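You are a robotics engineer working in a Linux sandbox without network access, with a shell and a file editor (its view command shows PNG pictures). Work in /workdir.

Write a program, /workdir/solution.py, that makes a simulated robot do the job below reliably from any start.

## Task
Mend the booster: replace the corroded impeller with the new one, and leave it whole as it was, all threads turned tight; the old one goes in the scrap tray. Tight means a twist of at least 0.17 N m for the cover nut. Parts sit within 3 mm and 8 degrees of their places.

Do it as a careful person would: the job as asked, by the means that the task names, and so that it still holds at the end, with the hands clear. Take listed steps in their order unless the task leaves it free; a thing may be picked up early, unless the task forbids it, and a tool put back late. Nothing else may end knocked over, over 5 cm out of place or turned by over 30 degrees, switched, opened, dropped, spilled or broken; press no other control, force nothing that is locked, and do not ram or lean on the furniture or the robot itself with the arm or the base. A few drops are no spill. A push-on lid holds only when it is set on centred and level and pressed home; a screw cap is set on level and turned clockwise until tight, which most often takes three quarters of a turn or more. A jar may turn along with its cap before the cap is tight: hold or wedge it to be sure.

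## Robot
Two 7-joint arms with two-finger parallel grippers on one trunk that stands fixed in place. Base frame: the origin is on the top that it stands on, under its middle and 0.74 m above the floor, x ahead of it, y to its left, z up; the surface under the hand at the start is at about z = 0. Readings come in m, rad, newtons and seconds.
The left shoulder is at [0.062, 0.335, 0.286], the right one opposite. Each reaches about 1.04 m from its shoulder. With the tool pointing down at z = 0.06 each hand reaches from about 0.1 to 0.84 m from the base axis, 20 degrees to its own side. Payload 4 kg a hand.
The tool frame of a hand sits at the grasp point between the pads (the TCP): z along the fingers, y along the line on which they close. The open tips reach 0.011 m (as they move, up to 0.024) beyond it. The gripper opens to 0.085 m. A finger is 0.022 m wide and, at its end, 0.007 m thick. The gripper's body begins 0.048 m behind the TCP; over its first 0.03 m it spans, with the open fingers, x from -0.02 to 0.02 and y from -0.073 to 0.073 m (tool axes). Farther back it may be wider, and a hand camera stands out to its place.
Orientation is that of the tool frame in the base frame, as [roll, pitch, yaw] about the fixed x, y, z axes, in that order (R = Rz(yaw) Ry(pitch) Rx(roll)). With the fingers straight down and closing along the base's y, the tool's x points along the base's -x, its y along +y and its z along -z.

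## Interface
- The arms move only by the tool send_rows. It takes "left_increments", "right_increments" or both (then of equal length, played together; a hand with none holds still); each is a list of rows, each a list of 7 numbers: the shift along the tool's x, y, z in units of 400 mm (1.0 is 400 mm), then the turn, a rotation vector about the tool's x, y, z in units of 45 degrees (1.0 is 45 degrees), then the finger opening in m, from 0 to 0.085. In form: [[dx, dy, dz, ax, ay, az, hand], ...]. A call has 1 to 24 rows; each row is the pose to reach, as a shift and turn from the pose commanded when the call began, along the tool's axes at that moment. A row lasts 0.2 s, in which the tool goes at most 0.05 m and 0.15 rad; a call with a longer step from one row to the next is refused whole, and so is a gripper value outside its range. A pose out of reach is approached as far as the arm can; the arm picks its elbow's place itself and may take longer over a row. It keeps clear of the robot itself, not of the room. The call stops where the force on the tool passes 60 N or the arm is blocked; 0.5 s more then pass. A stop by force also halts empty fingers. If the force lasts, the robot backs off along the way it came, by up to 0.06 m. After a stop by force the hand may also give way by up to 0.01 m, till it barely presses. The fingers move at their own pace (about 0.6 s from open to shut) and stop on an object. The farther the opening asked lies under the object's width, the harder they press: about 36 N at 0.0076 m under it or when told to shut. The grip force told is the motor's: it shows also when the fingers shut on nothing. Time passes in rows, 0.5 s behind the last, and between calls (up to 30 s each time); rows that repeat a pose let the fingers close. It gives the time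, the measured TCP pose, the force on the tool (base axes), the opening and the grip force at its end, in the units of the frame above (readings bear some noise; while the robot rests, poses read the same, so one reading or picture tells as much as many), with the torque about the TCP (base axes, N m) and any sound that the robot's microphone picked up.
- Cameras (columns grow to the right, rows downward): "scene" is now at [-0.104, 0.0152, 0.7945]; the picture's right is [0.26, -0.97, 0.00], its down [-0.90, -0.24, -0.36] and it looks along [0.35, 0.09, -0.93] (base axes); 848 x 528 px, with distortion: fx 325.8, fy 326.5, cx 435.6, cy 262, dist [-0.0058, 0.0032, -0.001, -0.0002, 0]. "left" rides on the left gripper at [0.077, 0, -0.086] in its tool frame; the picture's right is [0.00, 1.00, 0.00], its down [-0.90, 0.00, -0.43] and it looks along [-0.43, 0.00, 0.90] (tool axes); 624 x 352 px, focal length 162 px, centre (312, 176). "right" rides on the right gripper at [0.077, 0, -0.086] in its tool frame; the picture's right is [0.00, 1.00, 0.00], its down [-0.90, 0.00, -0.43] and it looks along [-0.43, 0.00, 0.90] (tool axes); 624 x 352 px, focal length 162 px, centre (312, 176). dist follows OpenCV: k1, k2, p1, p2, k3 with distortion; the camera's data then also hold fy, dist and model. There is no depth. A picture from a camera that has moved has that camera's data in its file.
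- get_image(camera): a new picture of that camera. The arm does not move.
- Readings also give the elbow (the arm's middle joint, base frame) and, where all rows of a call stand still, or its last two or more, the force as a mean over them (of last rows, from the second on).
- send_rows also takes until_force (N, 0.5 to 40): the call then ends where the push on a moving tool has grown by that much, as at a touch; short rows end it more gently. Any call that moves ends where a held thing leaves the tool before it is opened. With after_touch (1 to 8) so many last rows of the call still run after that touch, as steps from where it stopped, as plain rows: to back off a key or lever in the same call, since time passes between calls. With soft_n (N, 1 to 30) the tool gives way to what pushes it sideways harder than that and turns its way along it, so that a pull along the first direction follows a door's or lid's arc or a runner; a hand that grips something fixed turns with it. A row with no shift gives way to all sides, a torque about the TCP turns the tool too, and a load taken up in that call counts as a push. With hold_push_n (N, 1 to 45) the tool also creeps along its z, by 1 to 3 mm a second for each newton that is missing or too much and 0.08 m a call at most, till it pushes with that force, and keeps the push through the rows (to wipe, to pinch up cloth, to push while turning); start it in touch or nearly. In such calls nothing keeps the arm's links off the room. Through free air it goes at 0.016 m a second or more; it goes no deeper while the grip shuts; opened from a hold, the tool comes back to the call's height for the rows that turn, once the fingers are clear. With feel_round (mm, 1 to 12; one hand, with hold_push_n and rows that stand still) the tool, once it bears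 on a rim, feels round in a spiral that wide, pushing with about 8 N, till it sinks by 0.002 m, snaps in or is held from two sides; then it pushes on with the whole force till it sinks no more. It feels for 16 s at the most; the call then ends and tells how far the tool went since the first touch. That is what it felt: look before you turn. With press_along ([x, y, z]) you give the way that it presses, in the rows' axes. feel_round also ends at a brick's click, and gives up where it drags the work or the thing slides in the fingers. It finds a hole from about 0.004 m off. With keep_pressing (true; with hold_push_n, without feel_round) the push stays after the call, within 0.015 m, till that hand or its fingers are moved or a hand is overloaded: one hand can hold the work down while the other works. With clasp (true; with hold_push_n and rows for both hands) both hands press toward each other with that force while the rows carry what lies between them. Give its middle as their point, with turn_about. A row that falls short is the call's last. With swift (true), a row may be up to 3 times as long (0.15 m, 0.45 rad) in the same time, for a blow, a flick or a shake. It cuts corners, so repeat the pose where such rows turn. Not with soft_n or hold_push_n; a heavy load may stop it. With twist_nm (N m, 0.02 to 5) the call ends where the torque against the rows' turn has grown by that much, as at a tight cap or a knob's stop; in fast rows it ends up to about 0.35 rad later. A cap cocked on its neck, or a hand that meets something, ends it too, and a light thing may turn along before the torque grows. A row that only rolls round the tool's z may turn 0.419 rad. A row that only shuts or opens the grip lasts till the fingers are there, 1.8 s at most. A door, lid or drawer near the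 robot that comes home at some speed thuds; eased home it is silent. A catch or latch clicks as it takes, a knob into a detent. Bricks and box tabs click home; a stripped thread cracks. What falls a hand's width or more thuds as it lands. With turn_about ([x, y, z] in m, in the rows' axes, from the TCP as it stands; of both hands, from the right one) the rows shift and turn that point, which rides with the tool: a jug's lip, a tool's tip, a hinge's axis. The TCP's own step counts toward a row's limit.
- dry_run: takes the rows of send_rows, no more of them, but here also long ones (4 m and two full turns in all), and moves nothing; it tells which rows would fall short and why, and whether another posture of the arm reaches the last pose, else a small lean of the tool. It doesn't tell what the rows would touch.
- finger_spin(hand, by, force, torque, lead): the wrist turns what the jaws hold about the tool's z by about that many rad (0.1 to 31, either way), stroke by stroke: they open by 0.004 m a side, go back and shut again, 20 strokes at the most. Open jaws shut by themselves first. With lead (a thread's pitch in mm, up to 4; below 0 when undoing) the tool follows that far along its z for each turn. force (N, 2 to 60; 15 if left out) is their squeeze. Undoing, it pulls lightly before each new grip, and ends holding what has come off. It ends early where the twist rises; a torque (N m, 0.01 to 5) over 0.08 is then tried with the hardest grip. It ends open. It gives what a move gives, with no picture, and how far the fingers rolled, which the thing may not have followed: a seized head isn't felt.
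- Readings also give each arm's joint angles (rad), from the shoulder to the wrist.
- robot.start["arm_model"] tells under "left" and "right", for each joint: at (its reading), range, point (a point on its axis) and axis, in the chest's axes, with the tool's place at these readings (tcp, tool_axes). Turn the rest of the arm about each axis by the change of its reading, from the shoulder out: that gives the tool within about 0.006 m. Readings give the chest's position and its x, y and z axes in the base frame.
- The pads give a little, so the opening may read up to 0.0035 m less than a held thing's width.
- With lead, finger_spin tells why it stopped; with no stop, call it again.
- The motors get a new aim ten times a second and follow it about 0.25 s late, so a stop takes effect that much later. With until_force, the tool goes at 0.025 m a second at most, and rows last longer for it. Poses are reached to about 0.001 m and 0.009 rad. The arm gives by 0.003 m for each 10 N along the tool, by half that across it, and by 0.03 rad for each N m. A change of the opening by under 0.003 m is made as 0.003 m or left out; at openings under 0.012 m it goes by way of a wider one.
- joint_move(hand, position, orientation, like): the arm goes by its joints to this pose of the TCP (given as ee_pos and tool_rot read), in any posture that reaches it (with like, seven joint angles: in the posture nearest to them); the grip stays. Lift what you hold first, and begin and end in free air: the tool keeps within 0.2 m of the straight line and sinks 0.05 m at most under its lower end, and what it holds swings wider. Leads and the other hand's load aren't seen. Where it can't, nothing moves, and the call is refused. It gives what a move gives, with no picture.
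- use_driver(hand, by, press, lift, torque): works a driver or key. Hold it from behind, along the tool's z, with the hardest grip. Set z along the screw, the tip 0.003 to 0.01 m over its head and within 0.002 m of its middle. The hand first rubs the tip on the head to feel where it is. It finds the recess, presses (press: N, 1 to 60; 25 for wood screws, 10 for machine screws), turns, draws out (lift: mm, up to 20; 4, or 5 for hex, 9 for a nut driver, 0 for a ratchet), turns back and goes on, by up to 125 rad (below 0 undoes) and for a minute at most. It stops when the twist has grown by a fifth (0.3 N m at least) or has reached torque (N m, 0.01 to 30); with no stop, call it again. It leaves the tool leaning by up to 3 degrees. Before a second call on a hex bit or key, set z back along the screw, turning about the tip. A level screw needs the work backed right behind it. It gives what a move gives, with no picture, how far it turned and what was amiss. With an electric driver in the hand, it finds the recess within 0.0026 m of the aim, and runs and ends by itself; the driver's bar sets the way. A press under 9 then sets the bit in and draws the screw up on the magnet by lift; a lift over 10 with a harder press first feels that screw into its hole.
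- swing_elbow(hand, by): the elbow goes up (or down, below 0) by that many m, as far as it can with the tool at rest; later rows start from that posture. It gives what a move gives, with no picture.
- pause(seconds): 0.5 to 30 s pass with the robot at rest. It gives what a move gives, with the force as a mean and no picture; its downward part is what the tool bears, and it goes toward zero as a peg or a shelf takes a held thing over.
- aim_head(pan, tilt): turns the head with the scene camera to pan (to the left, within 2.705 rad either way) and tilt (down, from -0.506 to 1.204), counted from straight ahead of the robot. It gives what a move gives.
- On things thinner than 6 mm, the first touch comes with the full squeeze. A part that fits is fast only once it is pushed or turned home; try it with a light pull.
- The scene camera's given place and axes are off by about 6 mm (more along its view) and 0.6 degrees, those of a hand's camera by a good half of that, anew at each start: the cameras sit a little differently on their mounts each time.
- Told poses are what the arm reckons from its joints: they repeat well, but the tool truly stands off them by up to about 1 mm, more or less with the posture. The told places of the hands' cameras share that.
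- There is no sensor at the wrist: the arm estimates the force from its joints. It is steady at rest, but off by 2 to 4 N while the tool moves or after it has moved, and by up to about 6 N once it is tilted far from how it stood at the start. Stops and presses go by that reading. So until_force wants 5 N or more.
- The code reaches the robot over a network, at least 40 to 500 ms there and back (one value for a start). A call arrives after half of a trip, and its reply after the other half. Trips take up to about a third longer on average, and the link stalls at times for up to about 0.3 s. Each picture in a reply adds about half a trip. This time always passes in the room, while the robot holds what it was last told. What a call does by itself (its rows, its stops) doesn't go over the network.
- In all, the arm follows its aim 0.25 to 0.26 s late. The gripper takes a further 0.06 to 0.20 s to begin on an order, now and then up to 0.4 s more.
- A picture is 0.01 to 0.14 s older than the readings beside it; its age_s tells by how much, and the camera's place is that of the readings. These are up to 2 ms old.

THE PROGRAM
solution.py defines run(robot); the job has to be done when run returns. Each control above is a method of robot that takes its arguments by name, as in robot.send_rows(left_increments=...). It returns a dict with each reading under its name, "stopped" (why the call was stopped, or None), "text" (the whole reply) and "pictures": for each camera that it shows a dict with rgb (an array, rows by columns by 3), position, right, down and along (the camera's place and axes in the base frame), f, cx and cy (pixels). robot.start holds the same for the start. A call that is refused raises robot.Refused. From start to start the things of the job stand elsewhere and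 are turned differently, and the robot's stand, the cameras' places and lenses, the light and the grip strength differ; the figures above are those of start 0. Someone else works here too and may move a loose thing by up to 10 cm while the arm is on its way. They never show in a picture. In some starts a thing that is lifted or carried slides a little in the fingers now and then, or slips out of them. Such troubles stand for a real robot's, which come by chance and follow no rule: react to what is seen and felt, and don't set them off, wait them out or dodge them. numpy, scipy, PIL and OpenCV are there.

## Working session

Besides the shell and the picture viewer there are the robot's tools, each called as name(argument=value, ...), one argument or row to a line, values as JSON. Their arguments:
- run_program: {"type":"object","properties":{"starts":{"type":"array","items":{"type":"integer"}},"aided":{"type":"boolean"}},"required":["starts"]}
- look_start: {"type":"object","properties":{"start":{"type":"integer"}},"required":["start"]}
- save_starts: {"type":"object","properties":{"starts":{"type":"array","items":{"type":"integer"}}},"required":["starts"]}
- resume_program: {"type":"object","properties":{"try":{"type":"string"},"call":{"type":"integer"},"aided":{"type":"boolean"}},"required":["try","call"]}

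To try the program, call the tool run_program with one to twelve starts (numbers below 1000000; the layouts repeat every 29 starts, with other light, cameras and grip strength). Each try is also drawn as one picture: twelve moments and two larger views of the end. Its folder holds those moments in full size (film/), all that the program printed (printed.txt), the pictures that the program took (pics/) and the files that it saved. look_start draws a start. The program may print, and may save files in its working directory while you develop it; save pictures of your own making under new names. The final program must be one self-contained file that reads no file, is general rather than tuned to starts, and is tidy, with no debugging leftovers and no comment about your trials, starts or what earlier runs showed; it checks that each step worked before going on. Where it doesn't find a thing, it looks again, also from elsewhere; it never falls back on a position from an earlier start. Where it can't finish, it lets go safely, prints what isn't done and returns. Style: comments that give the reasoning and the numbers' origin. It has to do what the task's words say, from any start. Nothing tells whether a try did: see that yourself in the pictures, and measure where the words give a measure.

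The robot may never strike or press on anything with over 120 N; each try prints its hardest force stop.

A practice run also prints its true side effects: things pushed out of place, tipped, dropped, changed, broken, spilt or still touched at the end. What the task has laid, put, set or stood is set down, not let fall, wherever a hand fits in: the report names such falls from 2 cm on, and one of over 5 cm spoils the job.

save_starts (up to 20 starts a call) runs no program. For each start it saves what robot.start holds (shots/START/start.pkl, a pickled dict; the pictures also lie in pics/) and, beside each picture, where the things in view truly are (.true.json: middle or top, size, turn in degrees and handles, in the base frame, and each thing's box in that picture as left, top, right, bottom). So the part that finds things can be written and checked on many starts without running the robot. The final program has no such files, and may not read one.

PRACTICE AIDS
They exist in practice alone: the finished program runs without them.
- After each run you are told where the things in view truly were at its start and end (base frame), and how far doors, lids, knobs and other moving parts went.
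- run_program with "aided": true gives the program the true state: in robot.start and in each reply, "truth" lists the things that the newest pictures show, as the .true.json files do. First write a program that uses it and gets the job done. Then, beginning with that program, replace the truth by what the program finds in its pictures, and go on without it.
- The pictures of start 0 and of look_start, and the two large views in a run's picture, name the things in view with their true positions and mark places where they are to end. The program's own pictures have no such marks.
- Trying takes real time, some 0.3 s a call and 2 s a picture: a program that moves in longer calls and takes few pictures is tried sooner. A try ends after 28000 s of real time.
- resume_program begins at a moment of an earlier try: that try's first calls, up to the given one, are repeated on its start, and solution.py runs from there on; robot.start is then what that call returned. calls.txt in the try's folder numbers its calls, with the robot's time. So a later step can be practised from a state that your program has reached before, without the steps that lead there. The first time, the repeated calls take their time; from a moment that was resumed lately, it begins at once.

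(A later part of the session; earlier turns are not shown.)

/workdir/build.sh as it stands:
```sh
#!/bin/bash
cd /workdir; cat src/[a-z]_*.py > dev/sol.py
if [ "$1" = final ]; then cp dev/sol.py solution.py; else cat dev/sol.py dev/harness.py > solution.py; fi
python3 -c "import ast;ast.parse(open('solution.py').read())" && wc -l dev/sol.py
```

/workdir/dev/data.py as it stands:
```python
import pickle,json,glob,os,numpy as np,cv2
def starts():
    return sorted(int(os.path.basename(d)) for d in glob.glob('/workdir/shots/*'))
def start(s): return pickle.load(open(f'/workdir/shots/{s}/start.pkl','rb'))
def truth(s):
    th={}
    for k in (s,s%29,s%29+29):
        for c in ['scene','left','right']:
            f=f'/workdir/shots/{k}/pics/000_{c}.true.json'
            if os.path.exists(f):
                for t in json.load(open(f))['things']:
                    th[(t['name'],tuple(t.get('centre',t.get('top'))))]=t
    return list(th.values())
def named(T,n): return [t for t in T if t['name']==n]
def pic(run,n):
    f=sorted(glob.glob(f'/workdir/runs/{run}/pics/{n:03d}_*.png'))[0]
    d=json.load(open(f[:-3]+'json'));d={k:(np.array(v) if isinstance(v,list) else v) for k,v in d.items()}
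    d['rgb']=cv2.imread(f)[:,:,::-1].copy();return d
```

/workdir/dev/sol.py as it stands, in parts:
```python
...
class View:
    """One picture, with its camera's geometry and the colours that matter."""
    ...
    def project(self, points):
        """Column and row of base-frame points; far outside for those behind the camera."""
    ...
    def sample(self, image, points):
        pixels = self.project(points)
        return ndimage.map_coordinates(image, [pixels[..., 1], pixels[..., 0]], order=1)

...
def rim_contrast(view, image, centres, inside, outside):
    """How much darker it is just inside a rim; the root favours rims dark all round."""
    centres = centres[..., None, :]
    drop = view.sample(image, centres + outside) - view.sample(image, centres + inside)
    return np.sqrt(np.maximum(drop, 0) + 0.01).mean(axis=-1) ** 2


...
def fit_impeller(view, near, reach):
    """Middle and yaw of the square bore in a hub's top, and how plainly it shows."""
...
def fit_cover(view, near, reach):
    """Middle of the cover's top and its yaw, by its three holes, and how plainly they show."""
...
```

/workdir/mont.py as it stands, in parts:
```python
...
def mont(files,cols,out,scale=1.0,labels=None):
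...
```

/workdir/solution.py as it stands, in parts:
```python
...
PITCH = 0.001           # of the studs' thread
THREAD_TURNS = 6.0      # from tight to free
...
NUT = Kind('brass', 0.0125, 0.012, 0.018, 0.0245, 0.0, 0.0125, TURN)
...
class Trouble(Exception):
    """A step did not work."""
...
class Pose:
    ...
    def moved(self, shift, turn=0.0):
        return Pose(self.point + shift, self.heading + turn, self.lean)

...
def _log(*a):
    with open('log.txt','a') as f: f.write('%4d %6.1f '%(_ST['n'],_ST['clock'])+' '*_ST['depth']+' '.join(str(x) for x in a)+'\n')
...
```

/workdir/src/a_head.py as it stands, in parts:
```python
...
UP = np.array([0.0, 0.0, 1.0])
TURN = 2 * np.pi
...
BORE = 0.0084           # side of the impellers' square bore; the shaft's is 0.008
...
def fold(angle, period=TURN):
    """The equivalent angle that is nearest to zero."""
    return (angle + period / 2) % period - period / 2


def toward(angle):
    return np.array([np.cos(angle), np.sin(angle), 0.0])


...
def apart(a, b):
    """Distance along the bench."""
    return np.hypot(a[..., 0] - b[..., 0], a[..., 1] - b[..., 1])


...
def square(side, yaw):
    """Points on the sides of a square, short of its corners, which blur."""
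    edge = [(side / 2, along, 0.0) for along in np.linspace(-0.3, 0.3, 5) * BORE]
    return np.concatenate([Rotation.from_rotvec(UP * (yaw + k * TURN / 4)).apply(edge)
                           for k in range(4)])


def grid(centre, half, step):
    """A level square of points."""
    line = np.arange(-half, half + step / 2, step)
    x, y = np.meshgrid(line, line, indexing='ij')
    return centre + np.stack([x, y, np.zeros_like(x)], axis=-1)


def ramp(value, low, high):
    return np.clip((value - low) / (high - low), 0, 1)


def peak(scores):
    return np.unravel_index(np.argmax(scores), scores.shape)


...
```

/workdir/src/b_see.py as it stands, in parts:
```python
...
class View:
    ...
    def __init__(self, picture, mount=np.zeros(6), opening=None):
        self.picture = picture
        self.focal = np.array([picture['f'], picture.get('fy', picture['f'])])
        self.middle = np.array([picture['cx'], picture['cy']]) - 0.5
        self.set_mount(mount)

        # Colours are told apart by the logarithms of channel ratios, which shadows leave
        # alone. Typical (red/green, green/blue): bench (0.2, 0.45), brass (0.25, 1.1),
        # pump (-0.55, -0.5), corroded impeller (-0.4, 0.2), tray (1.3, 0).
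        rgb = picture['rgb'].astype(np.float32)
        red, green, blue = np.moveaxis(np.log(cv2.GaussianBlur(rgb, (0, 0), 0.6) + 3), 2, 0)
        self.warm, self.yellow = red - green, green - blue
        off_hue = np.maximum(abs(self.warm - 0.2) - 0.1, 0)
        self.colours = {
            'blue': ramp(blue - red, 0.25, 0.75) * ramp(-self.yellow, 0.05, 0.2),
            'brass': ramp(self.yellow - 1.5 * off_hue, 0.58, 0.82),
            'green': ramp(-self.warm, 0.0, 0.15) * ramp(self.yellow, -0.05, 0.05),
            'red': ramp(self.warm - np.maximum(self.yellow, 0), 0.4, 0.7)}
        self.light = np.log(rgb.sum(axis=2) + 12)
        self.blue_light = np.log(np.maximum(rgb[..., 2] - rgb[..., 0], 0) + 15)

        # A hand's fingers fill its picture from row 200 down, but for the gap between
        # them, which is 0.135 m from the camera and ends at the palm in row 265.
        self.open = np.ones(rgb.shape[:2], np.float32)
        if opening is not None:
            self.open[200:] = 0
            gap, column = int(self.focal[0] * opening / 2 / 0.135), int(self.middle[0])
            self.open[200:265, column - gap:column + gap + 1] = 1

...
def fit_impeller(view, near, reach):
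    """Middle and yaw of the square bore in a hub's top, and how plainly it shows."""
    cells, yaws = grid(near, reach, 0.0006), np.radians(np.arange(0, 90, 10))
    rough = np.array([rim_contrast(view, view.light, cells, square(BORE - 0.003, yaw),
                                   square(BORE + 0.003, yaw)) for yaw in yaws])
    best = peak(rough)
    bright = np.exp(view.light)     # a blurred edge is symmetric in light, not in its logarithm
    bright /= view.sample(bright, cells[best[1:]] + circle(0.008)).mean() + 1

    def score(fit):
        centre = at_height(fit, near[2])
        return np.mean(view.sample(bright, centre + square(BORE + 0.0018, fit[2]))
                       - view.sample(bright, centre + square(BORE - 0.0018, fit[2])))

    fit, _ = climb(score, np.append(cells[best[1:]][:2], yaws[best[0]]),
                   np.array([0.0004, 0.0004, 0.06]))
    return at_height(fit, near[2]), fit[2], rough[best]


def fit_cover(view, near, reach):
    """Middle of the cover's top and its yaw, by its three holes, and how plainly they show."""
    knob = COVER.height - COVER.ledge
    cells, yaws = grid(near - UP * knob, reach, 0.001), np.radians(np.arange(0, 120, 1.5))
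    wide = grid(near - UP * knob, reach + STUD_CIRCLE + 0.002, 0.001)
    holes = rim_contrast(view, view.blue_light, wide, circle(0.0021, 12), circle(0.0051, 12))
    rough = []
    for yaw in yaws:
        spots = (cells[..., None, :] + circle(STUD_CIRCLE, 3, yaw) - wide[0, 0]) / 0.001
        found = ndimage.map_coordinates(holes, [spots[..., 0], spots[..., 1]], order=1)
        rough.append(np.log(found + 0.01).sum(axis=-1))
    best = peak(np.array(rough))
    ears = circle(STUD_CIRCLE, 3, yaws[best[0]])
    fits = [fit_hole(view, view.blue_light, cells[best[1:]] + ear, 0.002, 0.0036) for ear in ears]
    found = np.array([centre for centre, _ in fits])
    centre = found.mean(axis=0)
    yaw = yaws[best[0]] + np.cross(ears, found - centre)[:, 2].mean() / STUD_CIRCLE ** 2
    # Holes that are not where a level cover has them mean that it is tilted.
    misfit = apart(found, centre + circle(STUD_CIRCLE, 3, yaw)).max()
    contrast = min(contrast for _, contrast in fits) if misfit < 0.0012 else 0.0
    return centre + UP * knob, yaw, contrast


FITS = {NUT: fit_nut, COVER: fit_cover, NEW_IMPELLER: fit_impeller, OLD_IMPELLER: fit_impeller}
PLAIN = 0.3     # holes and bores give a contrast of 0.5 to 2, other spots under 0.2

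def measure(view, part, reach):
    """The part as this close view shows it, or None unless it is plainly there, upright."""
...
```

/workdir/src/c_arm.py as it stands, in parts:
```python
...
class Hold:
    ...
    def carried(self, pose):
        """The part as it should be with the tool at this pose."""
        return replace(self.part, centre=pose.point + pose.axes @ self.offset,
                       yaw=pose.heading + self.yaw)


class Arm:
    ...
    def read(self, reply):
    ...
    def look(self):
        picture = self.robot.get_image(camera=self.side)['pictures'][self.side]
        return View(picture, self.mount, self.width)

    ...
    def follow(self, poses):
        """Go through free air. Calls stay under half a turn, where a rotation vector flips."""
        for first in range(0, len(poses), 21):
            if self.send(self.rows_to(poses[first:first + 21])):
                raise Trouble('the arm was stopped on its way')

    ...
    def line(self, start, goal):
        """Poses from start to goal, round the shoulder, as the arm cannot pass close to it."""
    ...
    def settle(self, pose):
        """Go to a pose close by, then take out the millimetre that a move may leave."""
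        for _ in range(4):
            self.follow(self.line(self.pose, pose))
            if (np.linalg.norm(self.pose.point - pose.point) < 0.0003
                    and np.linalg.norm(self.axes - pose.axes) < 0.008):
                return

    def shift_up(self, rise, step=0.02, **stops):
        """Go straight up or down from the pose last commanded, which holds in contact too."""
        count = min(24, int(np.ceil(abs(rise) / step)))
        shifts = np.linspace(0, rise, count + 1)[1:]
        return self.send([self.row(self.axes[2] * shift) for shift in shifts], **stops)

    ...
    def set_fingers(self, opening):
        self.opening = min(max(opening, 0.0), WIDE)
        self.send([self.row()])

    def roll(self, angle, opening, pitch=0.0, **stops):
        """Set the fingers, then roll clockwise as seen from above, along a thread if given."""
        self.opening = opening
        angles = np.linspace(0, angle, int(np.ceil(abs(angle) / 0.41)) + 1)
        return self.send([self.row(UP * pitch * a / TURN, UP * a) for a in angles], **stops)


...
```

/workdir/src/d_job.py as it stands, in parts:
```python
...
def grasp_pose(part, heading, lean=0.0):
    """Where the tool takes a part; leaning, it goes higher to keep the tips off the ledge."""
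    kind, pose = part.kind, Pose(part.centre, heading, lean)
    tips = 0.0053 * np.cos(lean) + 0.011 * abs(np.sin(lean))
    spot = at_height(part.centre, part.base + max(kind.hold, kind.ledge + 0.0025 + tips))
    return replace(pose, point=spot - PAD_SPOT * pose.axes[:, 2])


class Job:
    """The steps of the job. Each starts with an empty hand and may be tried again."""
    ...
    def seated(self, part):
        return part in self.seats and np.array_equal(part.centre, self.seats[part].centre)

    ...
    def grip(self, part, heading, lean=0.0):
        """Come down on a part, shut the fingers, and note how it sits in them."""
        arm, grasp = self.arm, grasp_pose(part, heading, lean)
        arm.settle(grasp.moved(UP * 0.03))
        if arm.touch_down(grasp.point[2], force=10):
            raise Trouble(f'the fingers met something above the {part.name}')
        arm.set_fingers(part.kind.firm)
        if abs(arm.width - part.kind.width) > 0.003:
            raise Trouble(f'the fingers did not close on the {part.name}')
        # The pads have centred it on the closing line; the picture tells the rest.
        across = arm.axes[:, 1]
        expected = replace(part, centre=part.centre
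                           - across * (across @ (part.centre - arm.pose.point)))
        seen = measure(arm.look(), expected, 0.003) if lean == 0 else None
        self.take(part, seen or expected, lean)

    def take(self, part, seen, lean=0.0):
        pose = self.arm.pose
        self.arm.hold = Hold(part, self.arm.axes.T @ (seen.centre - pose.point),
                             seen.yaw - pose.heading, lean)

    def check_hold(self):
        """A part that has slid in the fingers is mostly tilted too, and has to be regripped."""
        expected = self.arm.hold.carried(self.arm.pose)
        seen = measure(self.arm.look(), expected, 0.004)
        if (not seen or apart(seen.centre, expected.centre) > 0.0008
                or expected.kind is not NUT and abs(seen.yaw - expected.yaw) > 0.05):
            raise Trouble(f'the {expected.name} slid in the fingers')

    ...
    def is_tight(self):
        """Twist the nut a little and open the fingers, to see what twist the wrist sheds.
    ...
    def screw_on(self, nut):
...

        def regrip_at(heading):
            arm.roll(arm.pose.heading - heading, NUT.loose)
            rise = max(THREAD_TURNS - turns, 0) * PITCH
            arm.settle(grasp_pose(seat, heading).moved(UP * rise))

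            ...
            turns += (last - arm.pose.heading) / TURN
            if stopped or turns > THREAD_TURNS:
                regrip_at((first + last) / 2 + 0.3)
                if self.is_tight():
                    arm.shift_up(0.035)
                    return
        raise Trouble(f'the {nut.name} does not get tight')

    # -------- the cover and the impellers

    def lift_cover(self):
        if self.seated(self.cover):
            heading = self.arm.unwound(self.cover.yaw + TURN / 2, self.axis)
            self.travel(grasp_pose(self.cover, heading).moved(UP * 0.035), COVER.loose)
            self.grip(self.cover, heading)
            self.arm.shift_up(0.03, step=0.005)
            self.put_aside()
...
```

```bash
cd /workdir; cat >> dev/data.py <<'EOF'
def rundir(run):
    return glob.glob(f'/workdir/runs/{run}')[0]
def picmap(run):
    d=rundir(run)
    calls=[int(l.split()[0]) for l in open(d+'/log.txt') if ' pic ' in l]
    files=[f for f in sorted(glob.glob(d+'/pics/*.png'),key=lambda f:int(os.path.basename(f).split('_')[0])) if not os.path.basename(f).startswith('000')]
    return dict(zip(calls,files))
def cpic(run,call):
    f=picmap(run)[call]
    d=json.load(open(f[:-3]+'json'));d={k:(np.array(v) if isinstance(v,list) else v) for k,v in d.items()}
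    d['rgb']=cv2.imread(f)[:,:,::-1].copy();return d
def mount(run):
    import re
    for l in open(rundir(run)+'/log.txt'):
        if 'calibrate' in l:
            a=re.findall(r'array\(\[([^\]]*)\]',l);return np.array([float(x) for x in a[1].split(',')])
EOF
cd dev; cat > t7.py <<'EOF'
from data import *
import sys;sys.path.append('..');from mont import mont
ims=[cpic(r,c)['rgb'][60:260,212:412,::-1] for r,c in (('015_start20',214),('015_start5',208),('015_start3',197),('015_start3',204),('015_start3',207),('015_start3',134))]
mont(ims,3,'../v/m1.png',2.5)
print(mount('015_start3'))
EOF
python3 t7.py
```

```text
[ 0.0006 -0.0008  0.0045  0.001  -0.0002 -0.0003]
```

View /workdir/v/m1.png

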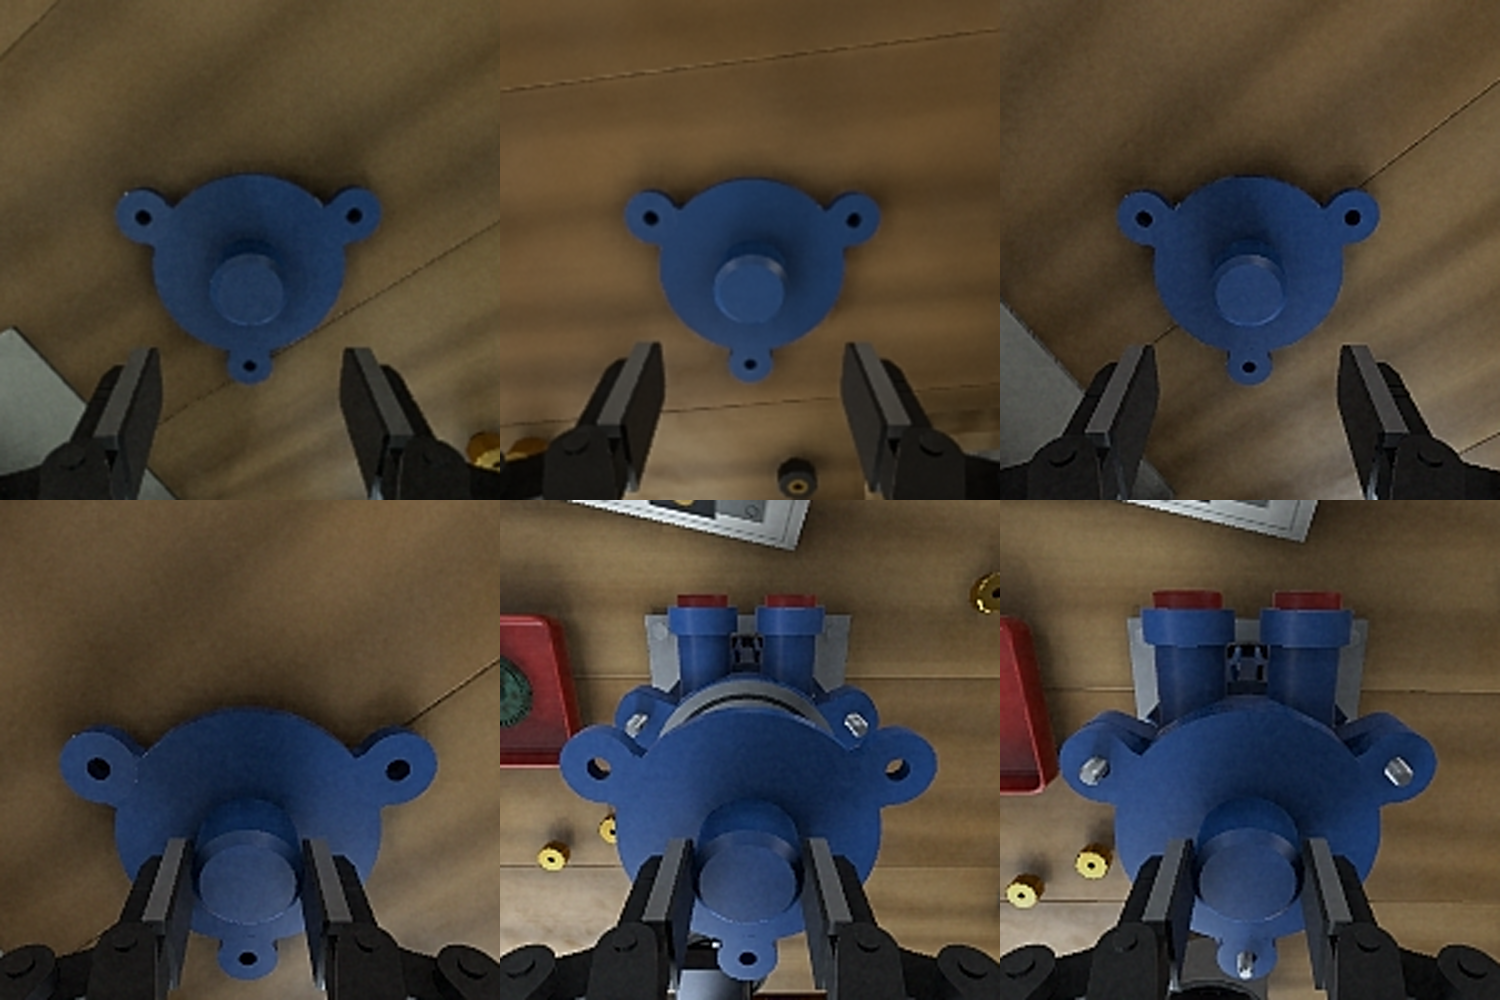

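```bash
cd /workdir/dev; cat > t8.py <<'EOF'
from data import *;from sol import *
import re
np.set_printoptions(precision=2,suppress=True,linewidth=150)
cases=[]
for r in ('015_start20','015_start5','015_start3'):
    for l in open(rundir(r)+'/log.txt'):
        if 'measure cover' in l: cases.append((r,int(l.split()[0])))
cases=[c for c in cases if c not in [('015_start20',k) for k in (224,229,234,239,244)]+[('015_start5',k) for k in (218,223,228,233,238)]]
for r,c in cases:
    T=dict(pickle.load(open(rundir(r)+'/truths.pkl','rb')))[c]
    t=[t for t in T if t['name']=='pump cover'][0];ctr=np.array(t['centre'])+0.0107*toward(np.radians(t['yaw']+90))
    top=ctr+UP*0.015
    P=cpic(r,c);v=View(P,mount(r));rgb=P['rgb'].astype(np.float32)
    out=[]
    for name,im in (('cur',v.blue_light),('B',np.log(rgb[...,2]+8)),('B-.5R',np.log(np.maximum(rgb[...,2]-0.5*rgb[...,0],0)+12))):
        v.blue_light=im
        p,y,k=fit_cover(v,top+[0.003,0.002,0],0.008)
        p2,y2,k2=fit_cover(v,top+[0.03,0.02,0],0.008)
        out.append('%s c=%.2f d=%s dy=%.1f false %.2f'%(name,k,(p-top)[:2]*1e3,np.degrees(fold(y-np.radians(t['yaw']-90),TURN/3)),k2))
    print(r[4:],c,' | '.join(out))
EOF
python3 t8.py
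```

```text
start20 147 cur c=0.00 d=[-1.61  0.18] dy=-0.5 false 0.00 | B c=0.00 d=[9.34 5.38] dy=53.6 false 0.00 | B-.5R c=0.00 d=[3.81 6.67] dy=-24.7 false 0.00
start20 214 cur c=0.28 d=[-1.27  0.38] dy=-0.6 false 0.00 | B c=0.62 d=[-0.81  0.23] dy=-0.7 false 0.00 | B-.5R c=0.46 d=[-0.88  0.27] dy=-0.7 false 0.00
start20 219 cur c=0.29 d=[-1.33  0.03] dy=-0.5 false 0.00 | B c=0.66 d=[-1.24  0.05] dy=-0.6 false 0.00 | B-.5R c=0.48 d=[-1.25  0.03] dy=-0.6 false 0.00
start5 127 cur c=0.00 d=[ 0.49 -1.06] dy=-0.3 false 0.00 | B c=0.00 d=[-0.72  6.08] dy=46.9 false 0.07 | B-.5R c=0.22 d=[-1.74  5.46] dy=-20.8 false 0.00
start5 208 cur c=0.20 d=[-0.31 -0.54] dy=0.2 false 0.00 | B c=0.53 d=[-0.29 -0.5 ] dy=0.2 false 0.06 | B-.5R c=0.38 d=[-0.29 -0.52] dy=0.2 false 0.00
start5 213 cur c=0.23 d=[-0.95 -0.47] dy=0.1 false 0.00 | B c=0.57 d=[-0.56 -0.56] dy=0.1 false 0.00 | B-.5R c=0.42 d=[-0.64 -0.54] dy=0.1 false 0.03
start3 134 cur c=0.40 d=[-1.26 -0.19] dy=-0.5 false 0.00 | B c=0.00 d=[ 7.45 -3.51] dy=44.1 false 0.00 | B-.5R c=0.00 d=[ 0.41 -6.41] dy=29.4 false 0.00
start3 197 cur c=0.49 d=[-1.16  0.96] dy=-0.1 false 0.00 | B c=1.05 d=[-1.07  0.89] dy=-0.1 false 0.00 | B-.5R c=0.78 d=[-1.08  0.89] dy=-0.1 false 0.00
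start3 204 cur c=0.70 d=[-0.29  0.32] dy=-0.1 false 0.00 | B c=1.46 d=[-0.27  0.34] dy=-0.1 false 0.00 | B-.5R c=1.11 d=[-0.28  0.33] dy=-0.1 false 0.07
start3 207 cur c=0.58 d=[-0.58 -0.25] dy=-0.4 false 0.00 | B c=0.51 d=[-0.93 -0.27] dy=-0.5 false 0.00 | B-.5R c=0.70 d=[-0.81 -0.2 ] dy=-0.4 false 0.00
```

```bash
cd /workdir/dev; grep -h "measure .*impeller" ../runs/015_start*/log.txt | cut -c1-170; cat > t7.py <<'EOF'
from data import *;from sol import *
import sys;sys.path.append('..');from mont import mont
ims=[];lab=[]
for r in ('015_start20','015_start5','015_start3'):
    for l in open(rundir(r)+'/log.txt'):
        if 'measure new imp' in l:
            c=int(l.split()[0]);T=dict(pickle.load(open(rundir(r)+'/truths.pkl','rb')))[c]
            t=[t for t in T if t['name']=='new impeller'][0];v=View(cpic(r,c),mount(r));u=v.project(np.array(t['centre'])).astype(int)
            ims.append(v.picture['rgb'][u[1]-50:u[1]+50,u[0]-50:u[0]+50,::-1]);lab.append(f'{r[9:]} {c} {t["yaw"]}')
mont(ims,5,'../v/m1.png',3,lab)
EOF
python3 t7.py
```

```text
 157  411.0  measure corroded impeller c=1.43 d [0.63 0.21] dyaw 0.8 <corroded impeller [ 0.2505 -0.0301  0.153 ] 360.6> TRUE d=[ 0.5 -0.1  0. ] yaw -90.0 tilt 0
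 163  417.1   measure corroded impeller c=0.78 d [0.34 0.67] dyaw 0.7 <corroded impeller [ 0.2501 -0.0297  0.153 ] 360.6> TRUE d=[0.1 0.3 0. ] yaw -90.0 tilt 0
 175  434.3   measure new impeller c=1.39 d [ 2.44 -2.04] dyaw -8.0 <new impeller [ 0.1263 -0.0065  0.0115] -8.0> TRUE d=[-0.7 -0.5 -0.5] yaw -10.0 tilt 0
 182  442.2    measure new impeller c=1.49 d [ 0.52 -0.29] dyaw -4.5 <new impeller [ 0.1269 -0.0067  0.0115] -12.5> TRUE d=[-0.1  0.3 -0.5] yaw -10.0 tilt 0
 185  448.4   measure new impeller c=1.68 d [ 0.37 -0.31] dyaw 6.1 <new impeller [ 0.2495 -0.0312  0.2027] -84.2> TRUE d=[ 0.5 -0.2 -0.3] yaw -88.0 tilt 0
 194  462.6   measure new impeller c=1.11 d [-0.09 -3.08] dyaw 2.4 <new impeller [0.0895 0.1604 0.0115] -60.2> TRUE d=[-0.5  0.4 -0.5] yaw -60.0 tilt 0
 201  469.5    measure new impeller c=1.43 d [ 0.13 -0.01] dyaw 0.7 <new impeller [0.0901 0.1603 0.0115] -59.5> TRUE d=[ 0.1  0.3 -0.5] yaw -60.0 tilt 0
 204  475.7   measure new impeller c=1.69 d [-0.03  0.09] dyaw -1.7 <new impeller [ 0.249  -0.0306  0.2025] -92.1> TRUE d=[-0.  -0.6 -0.5] yaw -91.0 tilt 1
 144  384.4  measure corroded impeller c=2.10 d [-0.03  0.07] dyaw -0.9 <corroded impeller [ 0.249  -0.0303  0.153 ] 359.1> TRUE d=[-1.  -0.3  0. ] yaw -90.0 tilt 0
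 151  391.9   measure corroded impeller c=1.70 d [-0.73 -0.07] dyaw 0.2 <corroded impeller [ 0.2485 -0.0304  0.153 ] 360.2> TRUE d=[-1.5 -0.4 -0. ] yaw -90.0 tilt 0
 163  411.6   measure new impeller c=1.69 d [-2.79 -5.11] dyaw 19.0 <new impeller [ 0.2678 -0.2747  0.0115] 19.0> TRUE d=[-1.2 -0.7 -0.5] yaw -157.0 tilt 0
 177  431.9   measure new impeller c=1.89 d [-3.91  0.57] dyaw 3.1 <new impeller [ 0.4889 -0.3289  0.0115] 20.2> TRUE d=[-1.1  0.1 -0.5] yaw -159.0 tilt 0
 184  439.4    measure new impeller c=2.21 d [ 0.17 -0.21] dyaw 1.5 <new impeller [ 0.4891 -0.3291  0.0115] 21.7> TRUE d=[-0.9 -0.1 -0.5] yaw -159.0 tilt 0
 187  447.1   measure new impeller c=1.67 d [-0.31  0.09] dyaw -1.0 <new impeller [ 0.2488 -0.0304  0.2021] 89.0> TRUE d=[-1.2 -0.4  0.1] yaw -91.0 tilt 0
 136  418.7  measure corroded impeller c=1.73 d [0.15 0.47] dyaw -0.1 <corroded impeller [ 0.1504 -0.0796  0.153 ] 359.9> TRUE d=[0.4 0.4 0. ] yaw -90.0 tilt 0
 143  426.5   measure corroded impeller c=1.32 d [-0.4   0.73] dyaw 0.3 <corroded impeller [ 0.1499 -0.0794  0.153 ] 360.3> TRUE d=[-0.1  0.6  0. ] yaw -90.0 tilt 0
 155  447.1   measure new impeller c=2.08 d [-7.66 -0.4 ] dyaw 5.4 <new impeller [ 0.11   -0.2392  0.0115] 5.4> TRUE d=[-0.  -0.2 -0.5] yaw 98.0 tilt 0
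 170  471.3   measure new impeller c=1.65 d [-2.26  2.93] dyaw 3.7 <new impeller [ 0.2908 -0.0985  0.0115] -66.0> TRUE d=[ 0.8 -0.5 -0.5] yaw 23.0 tilt 0
 177  479.1    measure new impeller c=2.15 d [ 0.44 -0.12] dyaw -2.3 <new impeller [ 0.2915 -0.0984  0.0115] -68.2> TRUE d=[ 0.5 -0.4 -0.5] yaw 23.0 tilt 0
 179  484.4   measure new impeller c=1.94 d [2.46 1.36] dyaw -1.2 <new impeller [ 0.153  -0.0788  0.2034] -1.1> TRUE d=[3.  1.2 3.4] yaw 90.0 tilt 1
 188  499.9   measure new impeller c=1.75 d [-2.07  1.75] dyaw 2.5 <new impeller [0.1904 0.2706 0.0115] -62.0> TRUE d=[ 1.4 -0.4 -0.5] yaw 26.0 tilt 0
 195  507.7    measure new impeller c=1.79 d [ 0.58 -0.15] dyaw -2.6 <new impeller [0.1909 0.2702 0.0115] -64.6> TRUE d=[ 1.9 -0.8 -0.5] yaw 26.0 tilt 0
 198  515.0   measure new impeller c=1.81 d [-0.13  0.3 ] dyaw -1.2 <new impeller [ 0.1508 -0.0803  0.2034] -1.2> TRUE d=[ 0.8 -0.3  0.4] yaw 90.0 tilt 0
```

View /workdir/v/m1.png

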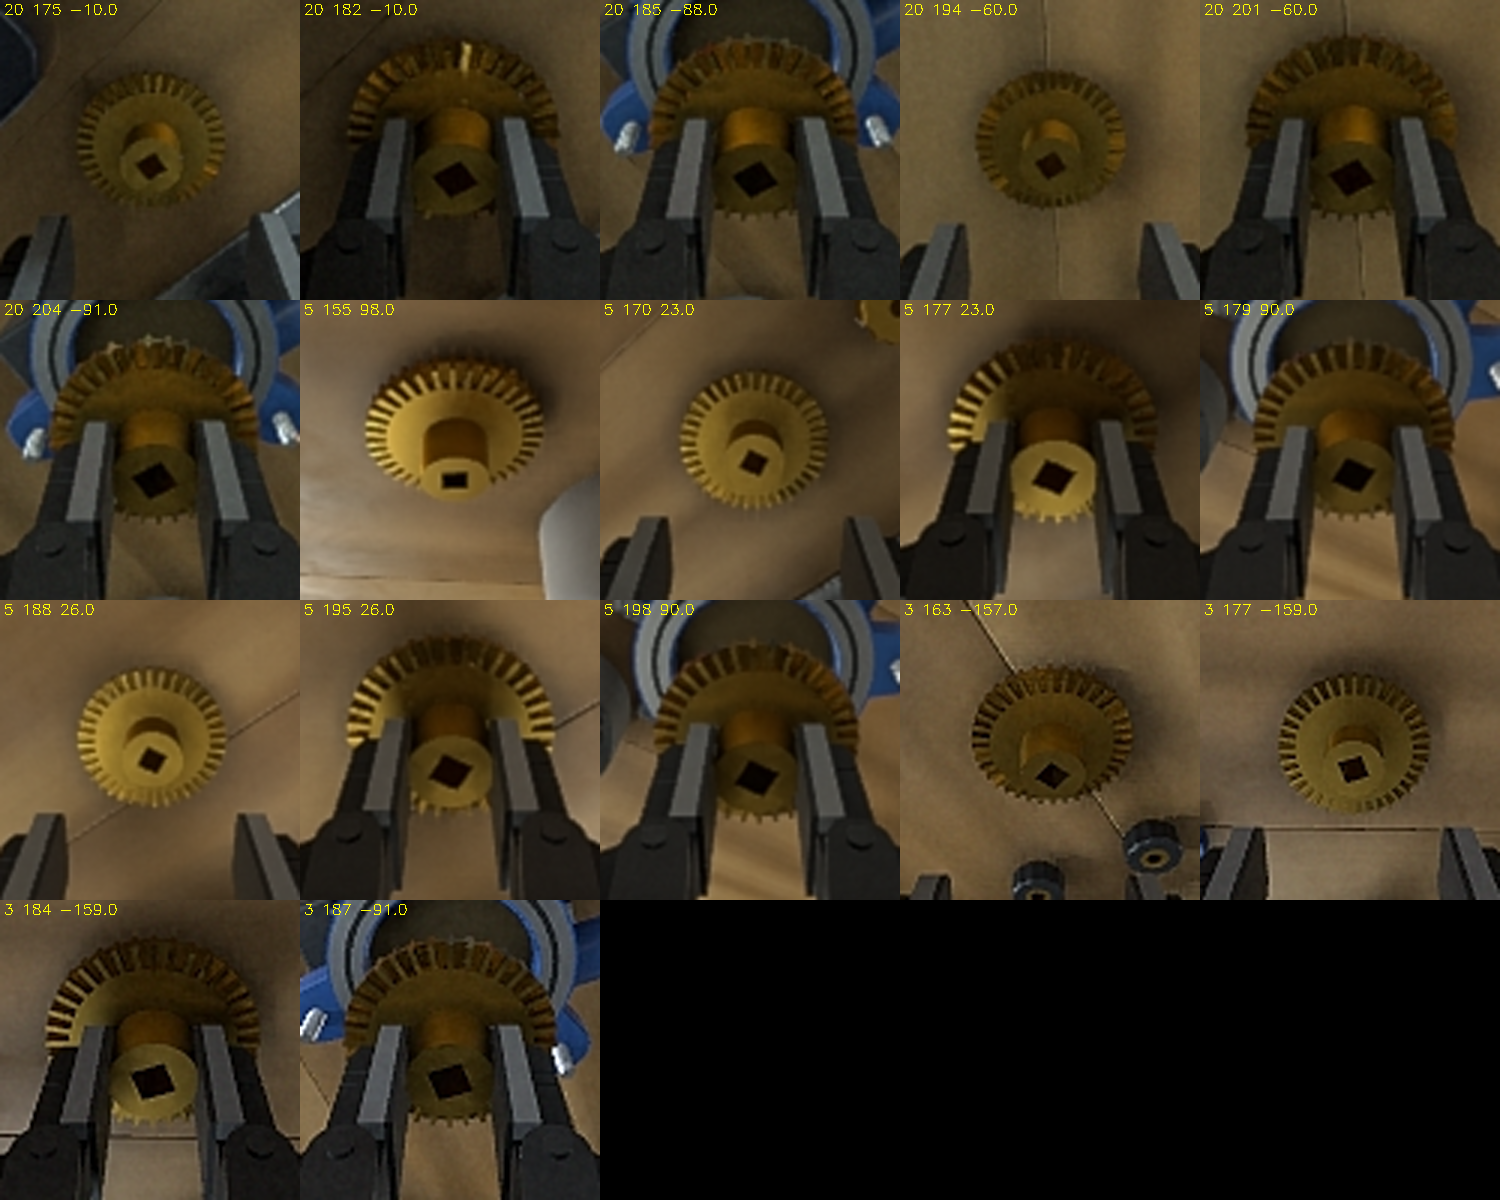

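```bash
cd /workdir/dev; cat > t9.py <<'EOF'
from data import *;from sol import *
np.set_printoptions(precision=2,suppress=True,linewidth=150)
def fit2(view,near,reach,lo=0.25,hi=0.75):
    cells, yaws = grid(near, reach, 0.0006), np.radians(np.arange(0, 90, 10))
    rough = np.array([rim_contrast(view, view.light, cells, square(BORE - 0.003, yaw), square(BORE + 0.003, yaw)) for yaw in yaws])
    best=peak(rough);centre=cells[best[1:]]
    for _ in range(2):
        patch=grid(centre,0.008,0.0002);r=apart(patch,centre)
        light=np.exp(view.sample(view.light,patch)) if 0 else view.sample(np.exp(view.light),patch)
        bore,hub=np.median(light[r<0.0025]),np.median(light[(r>0.007)&(r<0.009)])
        dark=ramp((hub-light)/(hub-bore),lo,hi)*(r<0.0075)
        centre=(patch*dark[...,None]).sum((0,1))/dark.sum()
    z=(patch[...,0]-centre[0])+1j*(patch[...,1]-centre[1])
    return centre,np.angle(-(dark*z**4/(abs(z)+1e-9)**PW).sum())/4,dark.sum()*0.0002**2
E=[]
for r in ('015_start20','015_start5','015_start3'):
    TT=dict(pickle.load(open(rundir(r)+'/truths.pkl','rb')))
    for l in open(rundir(r)+'/log.txt'):
        if 'measure' in l and 'impeller' in l:
            c=int(l.split()[0]);nm='new impeller' if 'new' in l else 'corroded impeller'
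            t=[t for t in TT[c] if t['name']==nm][0];v=View(cpic(r,c),mount(r));top=np.array(t['centre'])+UP*0.0115
            p,y,k=fit_impeller(v,top,0.004);ty=np.radians(t['yaw'])
            e=[np.degrees(fold(y-ty,TURN/4))]
            for PW,lo,hi in((0,0.25,0.75),(2,0.25,0.75),(4,0.25,0.75),(2,0.1,0.9),(4,0.1,0.9),(2,0.4,0.6)):
                p2,y2,a=fit2(v,top,0.004,lo,hi);e.append(np.degrees(fold(y2-ty,TURN/4)))
            E.append(e);print(r[9:],c,nm[:3],np.array(e),(p-top)[:2]*1e3,(p2-top)[:2]*1e3,'side %.2f'%(a**.5*1e3))
print(np.sqrt((np.array(E)**2).mean(0)))
EOF
python3 t9.py
```

```text
20 157 cor [0.61 0.99 1.11 1.31 1.04 1.24 0.98] [ 0.47 -0.16] [ 0.13 -0.14] side 7.94
20 163 cor [0.63 5.53 6.22 7.08 6.9  7.98 5.04] [0.   0.25] [ 0.86 -1.4 ] side 9.41
20 175 new [2.14 0.7  0.79 0.78 2.39 1.72 0.76] [-0.92 -0.35] [-1.  -0.3] side 8.04
20 182 new [-2.24 -0.   -0.17 -0.34  1.74  0.68 -0.28] [-0.45  0.55] [-0.39  0.57] side 8.10
20 185 new [4.16 0.73 0.35 0.13 1.85 1.   0.04] [ 0.56 -0.03] [0.48 0.13] side 8.09
20 194 new [-0.05 -1.24 -1.31 -1.24 -1.34 -1.3  -1.28] [-0.54  0.58] [-0.49  0.49] side 8.27
20 201 new [ 0.53  1.83  0.88  0.57  2.01  1.22 -0.01] [0.08 0.68] [0.07 0.71] side 8.10
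20 204 new [ 0.18  0.48 -0.2  -0.4   1.94  0.69 -0.84] [ 0.22 -0.31] [ 0.26 -0.21] side 8.10
5 136 cor [-0.11  0.06  0.13  0.15 -0.48 -0.04  0.21] [0.4  0.39] [0.11 0.5 ] side 8.10
5 143 cor [ 0.35 -3.74 -2.88 -2.24 -2.72 -2.29 -1.85] [-0.06  0.65] [-0.03  0.03] side 8.33
5 155 new [-2.26  0.81  0.87  0.95  0.63  0.85  1.01] [ 0.68 -0.12] [ 0.65 -0.  ] side 7.67
5 170 new [ 1.05  0.63  0.65  0.85 -0.46  0.22  0.66] [ 1.04 -0.69] [ 0.94 -0.83] side 7.98
5 177 new [-1.33 -0.62 -0.62 -0.56 -0.78 -0.64 -0.58] [ 0.77 -0.7 ] [ 0.92 -0.78] side 7.89
5 179 new [-2.9  -3.38 -2.43 -2.1  -4.1  -3.09 -1.37] [ 0.84 -0.  ] [0.84 0.11] side 8.04
5 188 new [1.81 0.46 0.64 0.87 0.71 1.06 0.63] [ 1.64 -0.6 ] [ 1.65 -0.61] side 7.84
5 195 new [-0.85 -1.14 -1.27 -1.24 -1.47 -1.35 -1.29] [ 2.17 -1.04] [ 2.41 -1.12] side 7.97
5 198 new [-1.31 -5.71 -3.64 -2.56 -4.35 -3.07 -1.35] [ 0.57 -0.43] [ 0.63 -0.23] side 8.05
3 144 cor [-0.91  0.67  0.9   1.29  0.1   0.54  1.79] [-1.04 -0.22] [-0.78 -0.03] side 7.91
3 151 cor [ 0.2  -1.35 -1.27 -1.14 -0.84 -0.88 -1.52] [-1.47 -0.34] [-1.01 -0.65] side 8.80
3 163 new [-3.89 -0.35 -0.4  -0.42 -0.4  -0.38 -0.4 ] [-0.94 -0.22] [-1.07 -0.23] side 8.22
3 177 new [-0.8  -0.88 -1.12 -1.36 -1.07 -1.28 -1.15] [-0.81  0.17] [-0.77  0.11] side 8.30
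3 184 new [ 0.48  1.72  0.86  0.35  1.21  0.69 -0.12] [-0.49 -0.11] [-0.37  0.09] side 8.27
3 187 new [ 0.1  -0.03 -0.02  0.01  1.77  0.9   0.01] [-1.21 -0.47] [-1.16 -0.39] side 8.42
[1.71 2.14 1.85 1.87 2.32 2.15 1.44]
```

```bash
cd /workdir/dev; sed -i 's/for PW,lo,hi in(.*):/for PW,lo,hi in((2,0.4,0.6),(3,0.4,0.6),(4,0.4,0.6),(2,0.5,0.7),(4,0.5,0.7),(4,0.55,0.75)):/; s/(r<0.0075)/(r<0.0068)/' t9.py; python3 t9.py | cut -c1-100
```

```text
20 157 cor [0.61 0.98 1.03 1.13 1.22 1.25 1.46] [ 0.47 -0.16] [ 0.13 -0.05] side 7.52
20 163 cor [0.63 4.93 4.91 4.87 4.81 4.73 5.  ] [0.   0.25] [ 0.22 -0.31] side 7.98
20 175 new [2.14 0.76 0.8  0.73 0.72 0.67 0.78] [-0.92 -0.35] [-0.99 -0.29] side 7.56
20 182 new [-2.24 -0.28 -0.31 -0.44 -0.27 -0.45 -0.47] [-0.45  0.55] [-0.41  0.58] side 7.78
20 185 new [ 4.16  0.04  0.04  0.06  0.   -0.05 -0.07] [ 0.56 -0.03] [0.48 0.13] side 7.78
20 194 new [-0.05 -1.28 -1.3  -1.25 -1.24 -1.22 -1.1 ] [-0.54  0.58] [-0.51  0.49] side 7.83
20 201 new [ 0.53 -0.19 -0.12  0.02 -0.25 -0.09 -0.07] [0.08 0.68] [0.08 0.71] side 7.76
20 204 new [ 0.18 -0.84 -0.8  -0.82 -0.83 -0.71 -0.88] [ 0.22 -0.31] [ 0.24 -0.19] side 7.73
5 136 cor [-0.11  0.21  0.24  0.27  0.16  0.21  0.4 ] [0.4  0.39] [0.14 0.51] side 7.74
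5 143 cor [ 0.35 -1.31 -1.33 -1.41 -1.09 -1.08 -0.85] [-0.06  0.65] [0.02 0.22] side 7.91
5 155 new [-2.26  1.01  1.05  1.21  1.08  1.3   1.08] [ 0.68 -0.12] [ 0.64 -0.02] side 6.99
5 170 new [1.05 0.66 0.67 0.75 0.62 0.74 0.81] [ 1.04 -0.69] [ 0.95 -0.82] side 7.46
5 177 new [-1.33 -0.58 -0.58 -0.5  -0.54 -0.48 -0.46] [ 0.77 -0.7 ] [ 0.91 -0.78] side 7.51
5 179 new [-2.9  -1.37 -1.44 -1.47 -1.46 -1.63 -1.48] [ 0.84 -0.  ] [0.85 0.09] side 7.66
5 188 new [1.81 0.63 0.72 0.97 0.66 0.99 0.88] [ 1.64 -0.6 ] [ 1.65 -0.61] side 7.32
5 195 new [-0.85 -1.29 -1.35 -1.35 -1.25 -1.26 -1.28] [ 2.17 -1.04] [ 2.39 -1.12] side 7.61
5 198 new [-1.31 -1.22 -1.27 -1.37 -1.22 -1.38 -1.22] [ 0.57 -0.43] [ 0.63 -0.25] side 7.69
3 144 cor [-0.91  1.79  2.    2.3   1.98  2.26  1.69] [-1.04 -0.22] [-0.78  0.21] side 7.42
3 151 cor [ 0.2  -0.94 -0.9  -0.86 -0.92 -0.98 -1.06] [-1.47 -0.34] [-1.16 -0.46] side 8.40
3 163 new [-3.89 -0.4  -0.42 -0.41 -0.4  -0.38 -0.44] [-0.94 -0.22] [-1.1 -0.2] side 7.85
3 177 new [-0.8  -1.15 -1.27 -1.37 -1.25 -1.46 -1.39] [-0.81  0.17] [-0.77  0.1 ] side 7.97
3 184 new [ 0.48 -0.26 -0.24 -0.17 -0.25 -0.19 -0.21] [-0.49 -0.11] [-0.39  0.06] side 8.02
3 187 new [ 0.1   0.01  0.02 -0.03  0.02 -0.01 -0.06] [-1.21 -0.47] [-1.17 -0.4 ] side 8.22
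[1.71 1.37 1.39 1.43 1.36 1.41 1.4 ]
```

```bash
cd /workdir; python3 - <<'EOF'
import re
def sub(f,a,b,n=1):
    s=open(f).read();assert s.count(a)>=1,(f,a);open(f,'w').write(s.replace(a,b,n))
f='src/b_see.py'
sub(f,"self.blue_light = np.log(np.maximum(rgb[..., 2] - rgb[..., 0], 0) + 15)","self.blue_light = np.log(np.maximum(rgb[..., 2] - 0.4 * rgb[..., 0], 0) + 10)")
s=open(f).read()
a=s.index("    best = peak(rough)\n    bright");b=s.index("def fit_cover")
s=s[:a]+'''    centre, bright = cells[peak(rough)[1:]], np.exp(view.light)
    for _ in range(2):
        patch = grid(centre, 0.008, 0.0002)
        light, radius = view.sample(bright, patch), apart(patch, centre)
        bore, hub = np.median(light[radius < 0.0025]), np.median(light[radius > 0.007])
        # The blurred edge lies half way between the two; the corners are 0.0059 out.
        dark = ramp((hub - light) / max(hub - bore, 1), 0.4, 0.6) * (radius < 0.0068) + 1e-9
        centre = np.average(patch, axis=(0, 1), weights=np.dstack([dark] * 3))
    # The corners lead the fourth angular moment, which gives the yaw to about 1 degree.
    bearing = np.arctan2(patch[..., 1] - centre[1], patch[..., 0] - centre[0])
    return centre, np.angle(-np.sum(dark * radius ** 2 * np.exp(4j * bearing))) / 4, rough.max()


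'''+s[b:]
s=s.replace("light[radius > 0.007])","light[abs(radius - 0.008) < 0.001])")
s=s.replace("""        bore, hub = np.median(light[radius < 0.0025]), np.median(light[abs(radius - 0.008) < 0.001])
""","""        bore, hub = (np.median(light[abs(radius - r) < 0.001]) for r in (0.001, 0.008))
""")
s=s.replace("PLAIN = 0.3     # holes and bores give a contrast of 0.5 to 2, other spots under 0.2","PLAIN = 0.25    # holes and bores give a contrast of 0.4 to 2, other spots under 0.2")
open(f,'w').write(s)

f='src/c_arm.py'
sub(f,'''        """Go to a pose close by, then take out the millimetre that a move may leave."""
        for _ in range(4):
            self.follow(self.line(self.pose, pose))
            if (np.linalg.norm(self.pose.point - pose.point) < 0.0003
                    and np.linalg.norm(self.axes - pose.axes) < 0.008):
                return
''','''        """Go to a pose close by. A move ends up to 1 mm off, so try for half of that."""
        for _ in range(3):
            self.follow(self.line(self.pose, pose))
            if apart(self.pose.point, pose.point) < 0.0005:
                return
''')
f='src/d_job.py'
sub(f,"seen = measure(arm.look(), expected, 0.003) if lean == 0 else None\n        self.take(part, seen or expected, lean)",
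"to_be_fitted = lean == 0 and not self.seated(part)\n        self.take(part, to_be_fitted and measure(arm.look(), expected, 0.003) or expected, lean)")
sub(f,'''        expected = self.arm.hold.carried(self.arm.pose)
        seen = measure(self.arm.look(), expected, 0.004)
        if (not seen or apart(seen.centre, expected.centre) > 0.0008
                or expected.kind is not NUT and abs(seen.yaw - expected.yaw) > 0.05):
''','''        expected = self.arm.hold.carried(self.arm.pose)
        seen = measure(self.arm.look(), expected, 0.004)
        if (not seen or apart(seen.centre, expected.centre) > 0.0013
                or expected.kind is not NUT and abs(seen.yaw - expected.yaw) > 0.05):
''')
s=open(f).read()
a=s.index("        def regrip_at(heading):");b=s.index("    # -------- the cover and the impellers")
s=s[:a]+'''        arm.roll(arm.pose.heading - last, NUT.loose)
        arm.settle(grasp_pose(seat, last).moved(UP * max(THREAD_TURNS - turns, 0) * PITCH))
        while turns < 2 * THREAD_TURNS:
            # The reading scatters by some 0.15 N m, so a lower stop would end free strokes.
            stopped = arm.roll(last - first, NUT.firm, PITCH, twist_nm=0.35)
            turns += (last - arm.pose.heading) / TURN
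            if stopped or turns > THREAD_TURNS + 0.3:
                arm.roll(arm.pose.heading - (first + last) / 2 - 0.3, NUT.loose)
                if self.is_tight():
                    arm.shift_up(0.035)
                    return
            arm.roll(arm.pose.heading - last, NUT.loose)
        raise Trouble(f'the {nut.name} does not get tight')

'''+s[b:]
open(f,'w').write(s)
EOF
cat > dev/extra.py <<'EOF'

# experiment: twist shed by loose and by tight nuts
def _sheds(job,n,tag):
    arm=job.arm;out=[]
    for _ in range(n):
        arm.roll(0.07,NUT.firm,PITCH);t,h=arm.twist,arm.pose.heading
        arm.set_fingers(NUT.loose);out.append((t,t-arm.twist,(h-arm.pose.heading)/0.03))
    _log('SHED',tag,np.round(np.array(out).T,2).tolist())
_sn=Job.start_nut
def _start_nut(self,nut,first,last):
    _sn(self,nut,first,last)
    if nut is self.nuts[0]:
        self.arm.roll(self.arm.pose.heading-(first+last)/2-0.3,NUT.loose);_sheds(self,8,'loose')
Job.start_nut=_start_nut
_it=Job.is_tight
def _is_tight(self):
    r=_it(self)
    if r: _sheds(self,8,'tight')
    return r
Job.is_tight=_is_tight
EOF
./build.sh; cat dev/extra.py >> solution.py; cd dev; sed -i 's/p,y,k=fit_impeller(v,top,0.004)/p,y,k=fit_impeller(v,top+[0.002,0.001,0],0.004)/' t9.py; python3 t9.py | tail -4 | cut -c1-100
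```

```text
1199 dev/sol.py
3 177 new [-1.15 -1.15 -1.27 -1.37 -1.25 -1.46 -1.39] [-0.77  0.11] [-0.77  0.1 ] side 7.97
3 184 new [-0.27 -0.26 -0.24 -0.17 -0.25 -0.19 -0.21] [-0.37  0.08] [-0.39  0.06] side 8.02
3 187 new [ 0.01  0.01  0.02 -0.03  0.02 -0.01 -0.06] [-1.16 -0.39] [-1.17 -0.4 ] side 8.22
[1.41 1.37 1.39 1.43 1.36 1.41 1.4 ]
```

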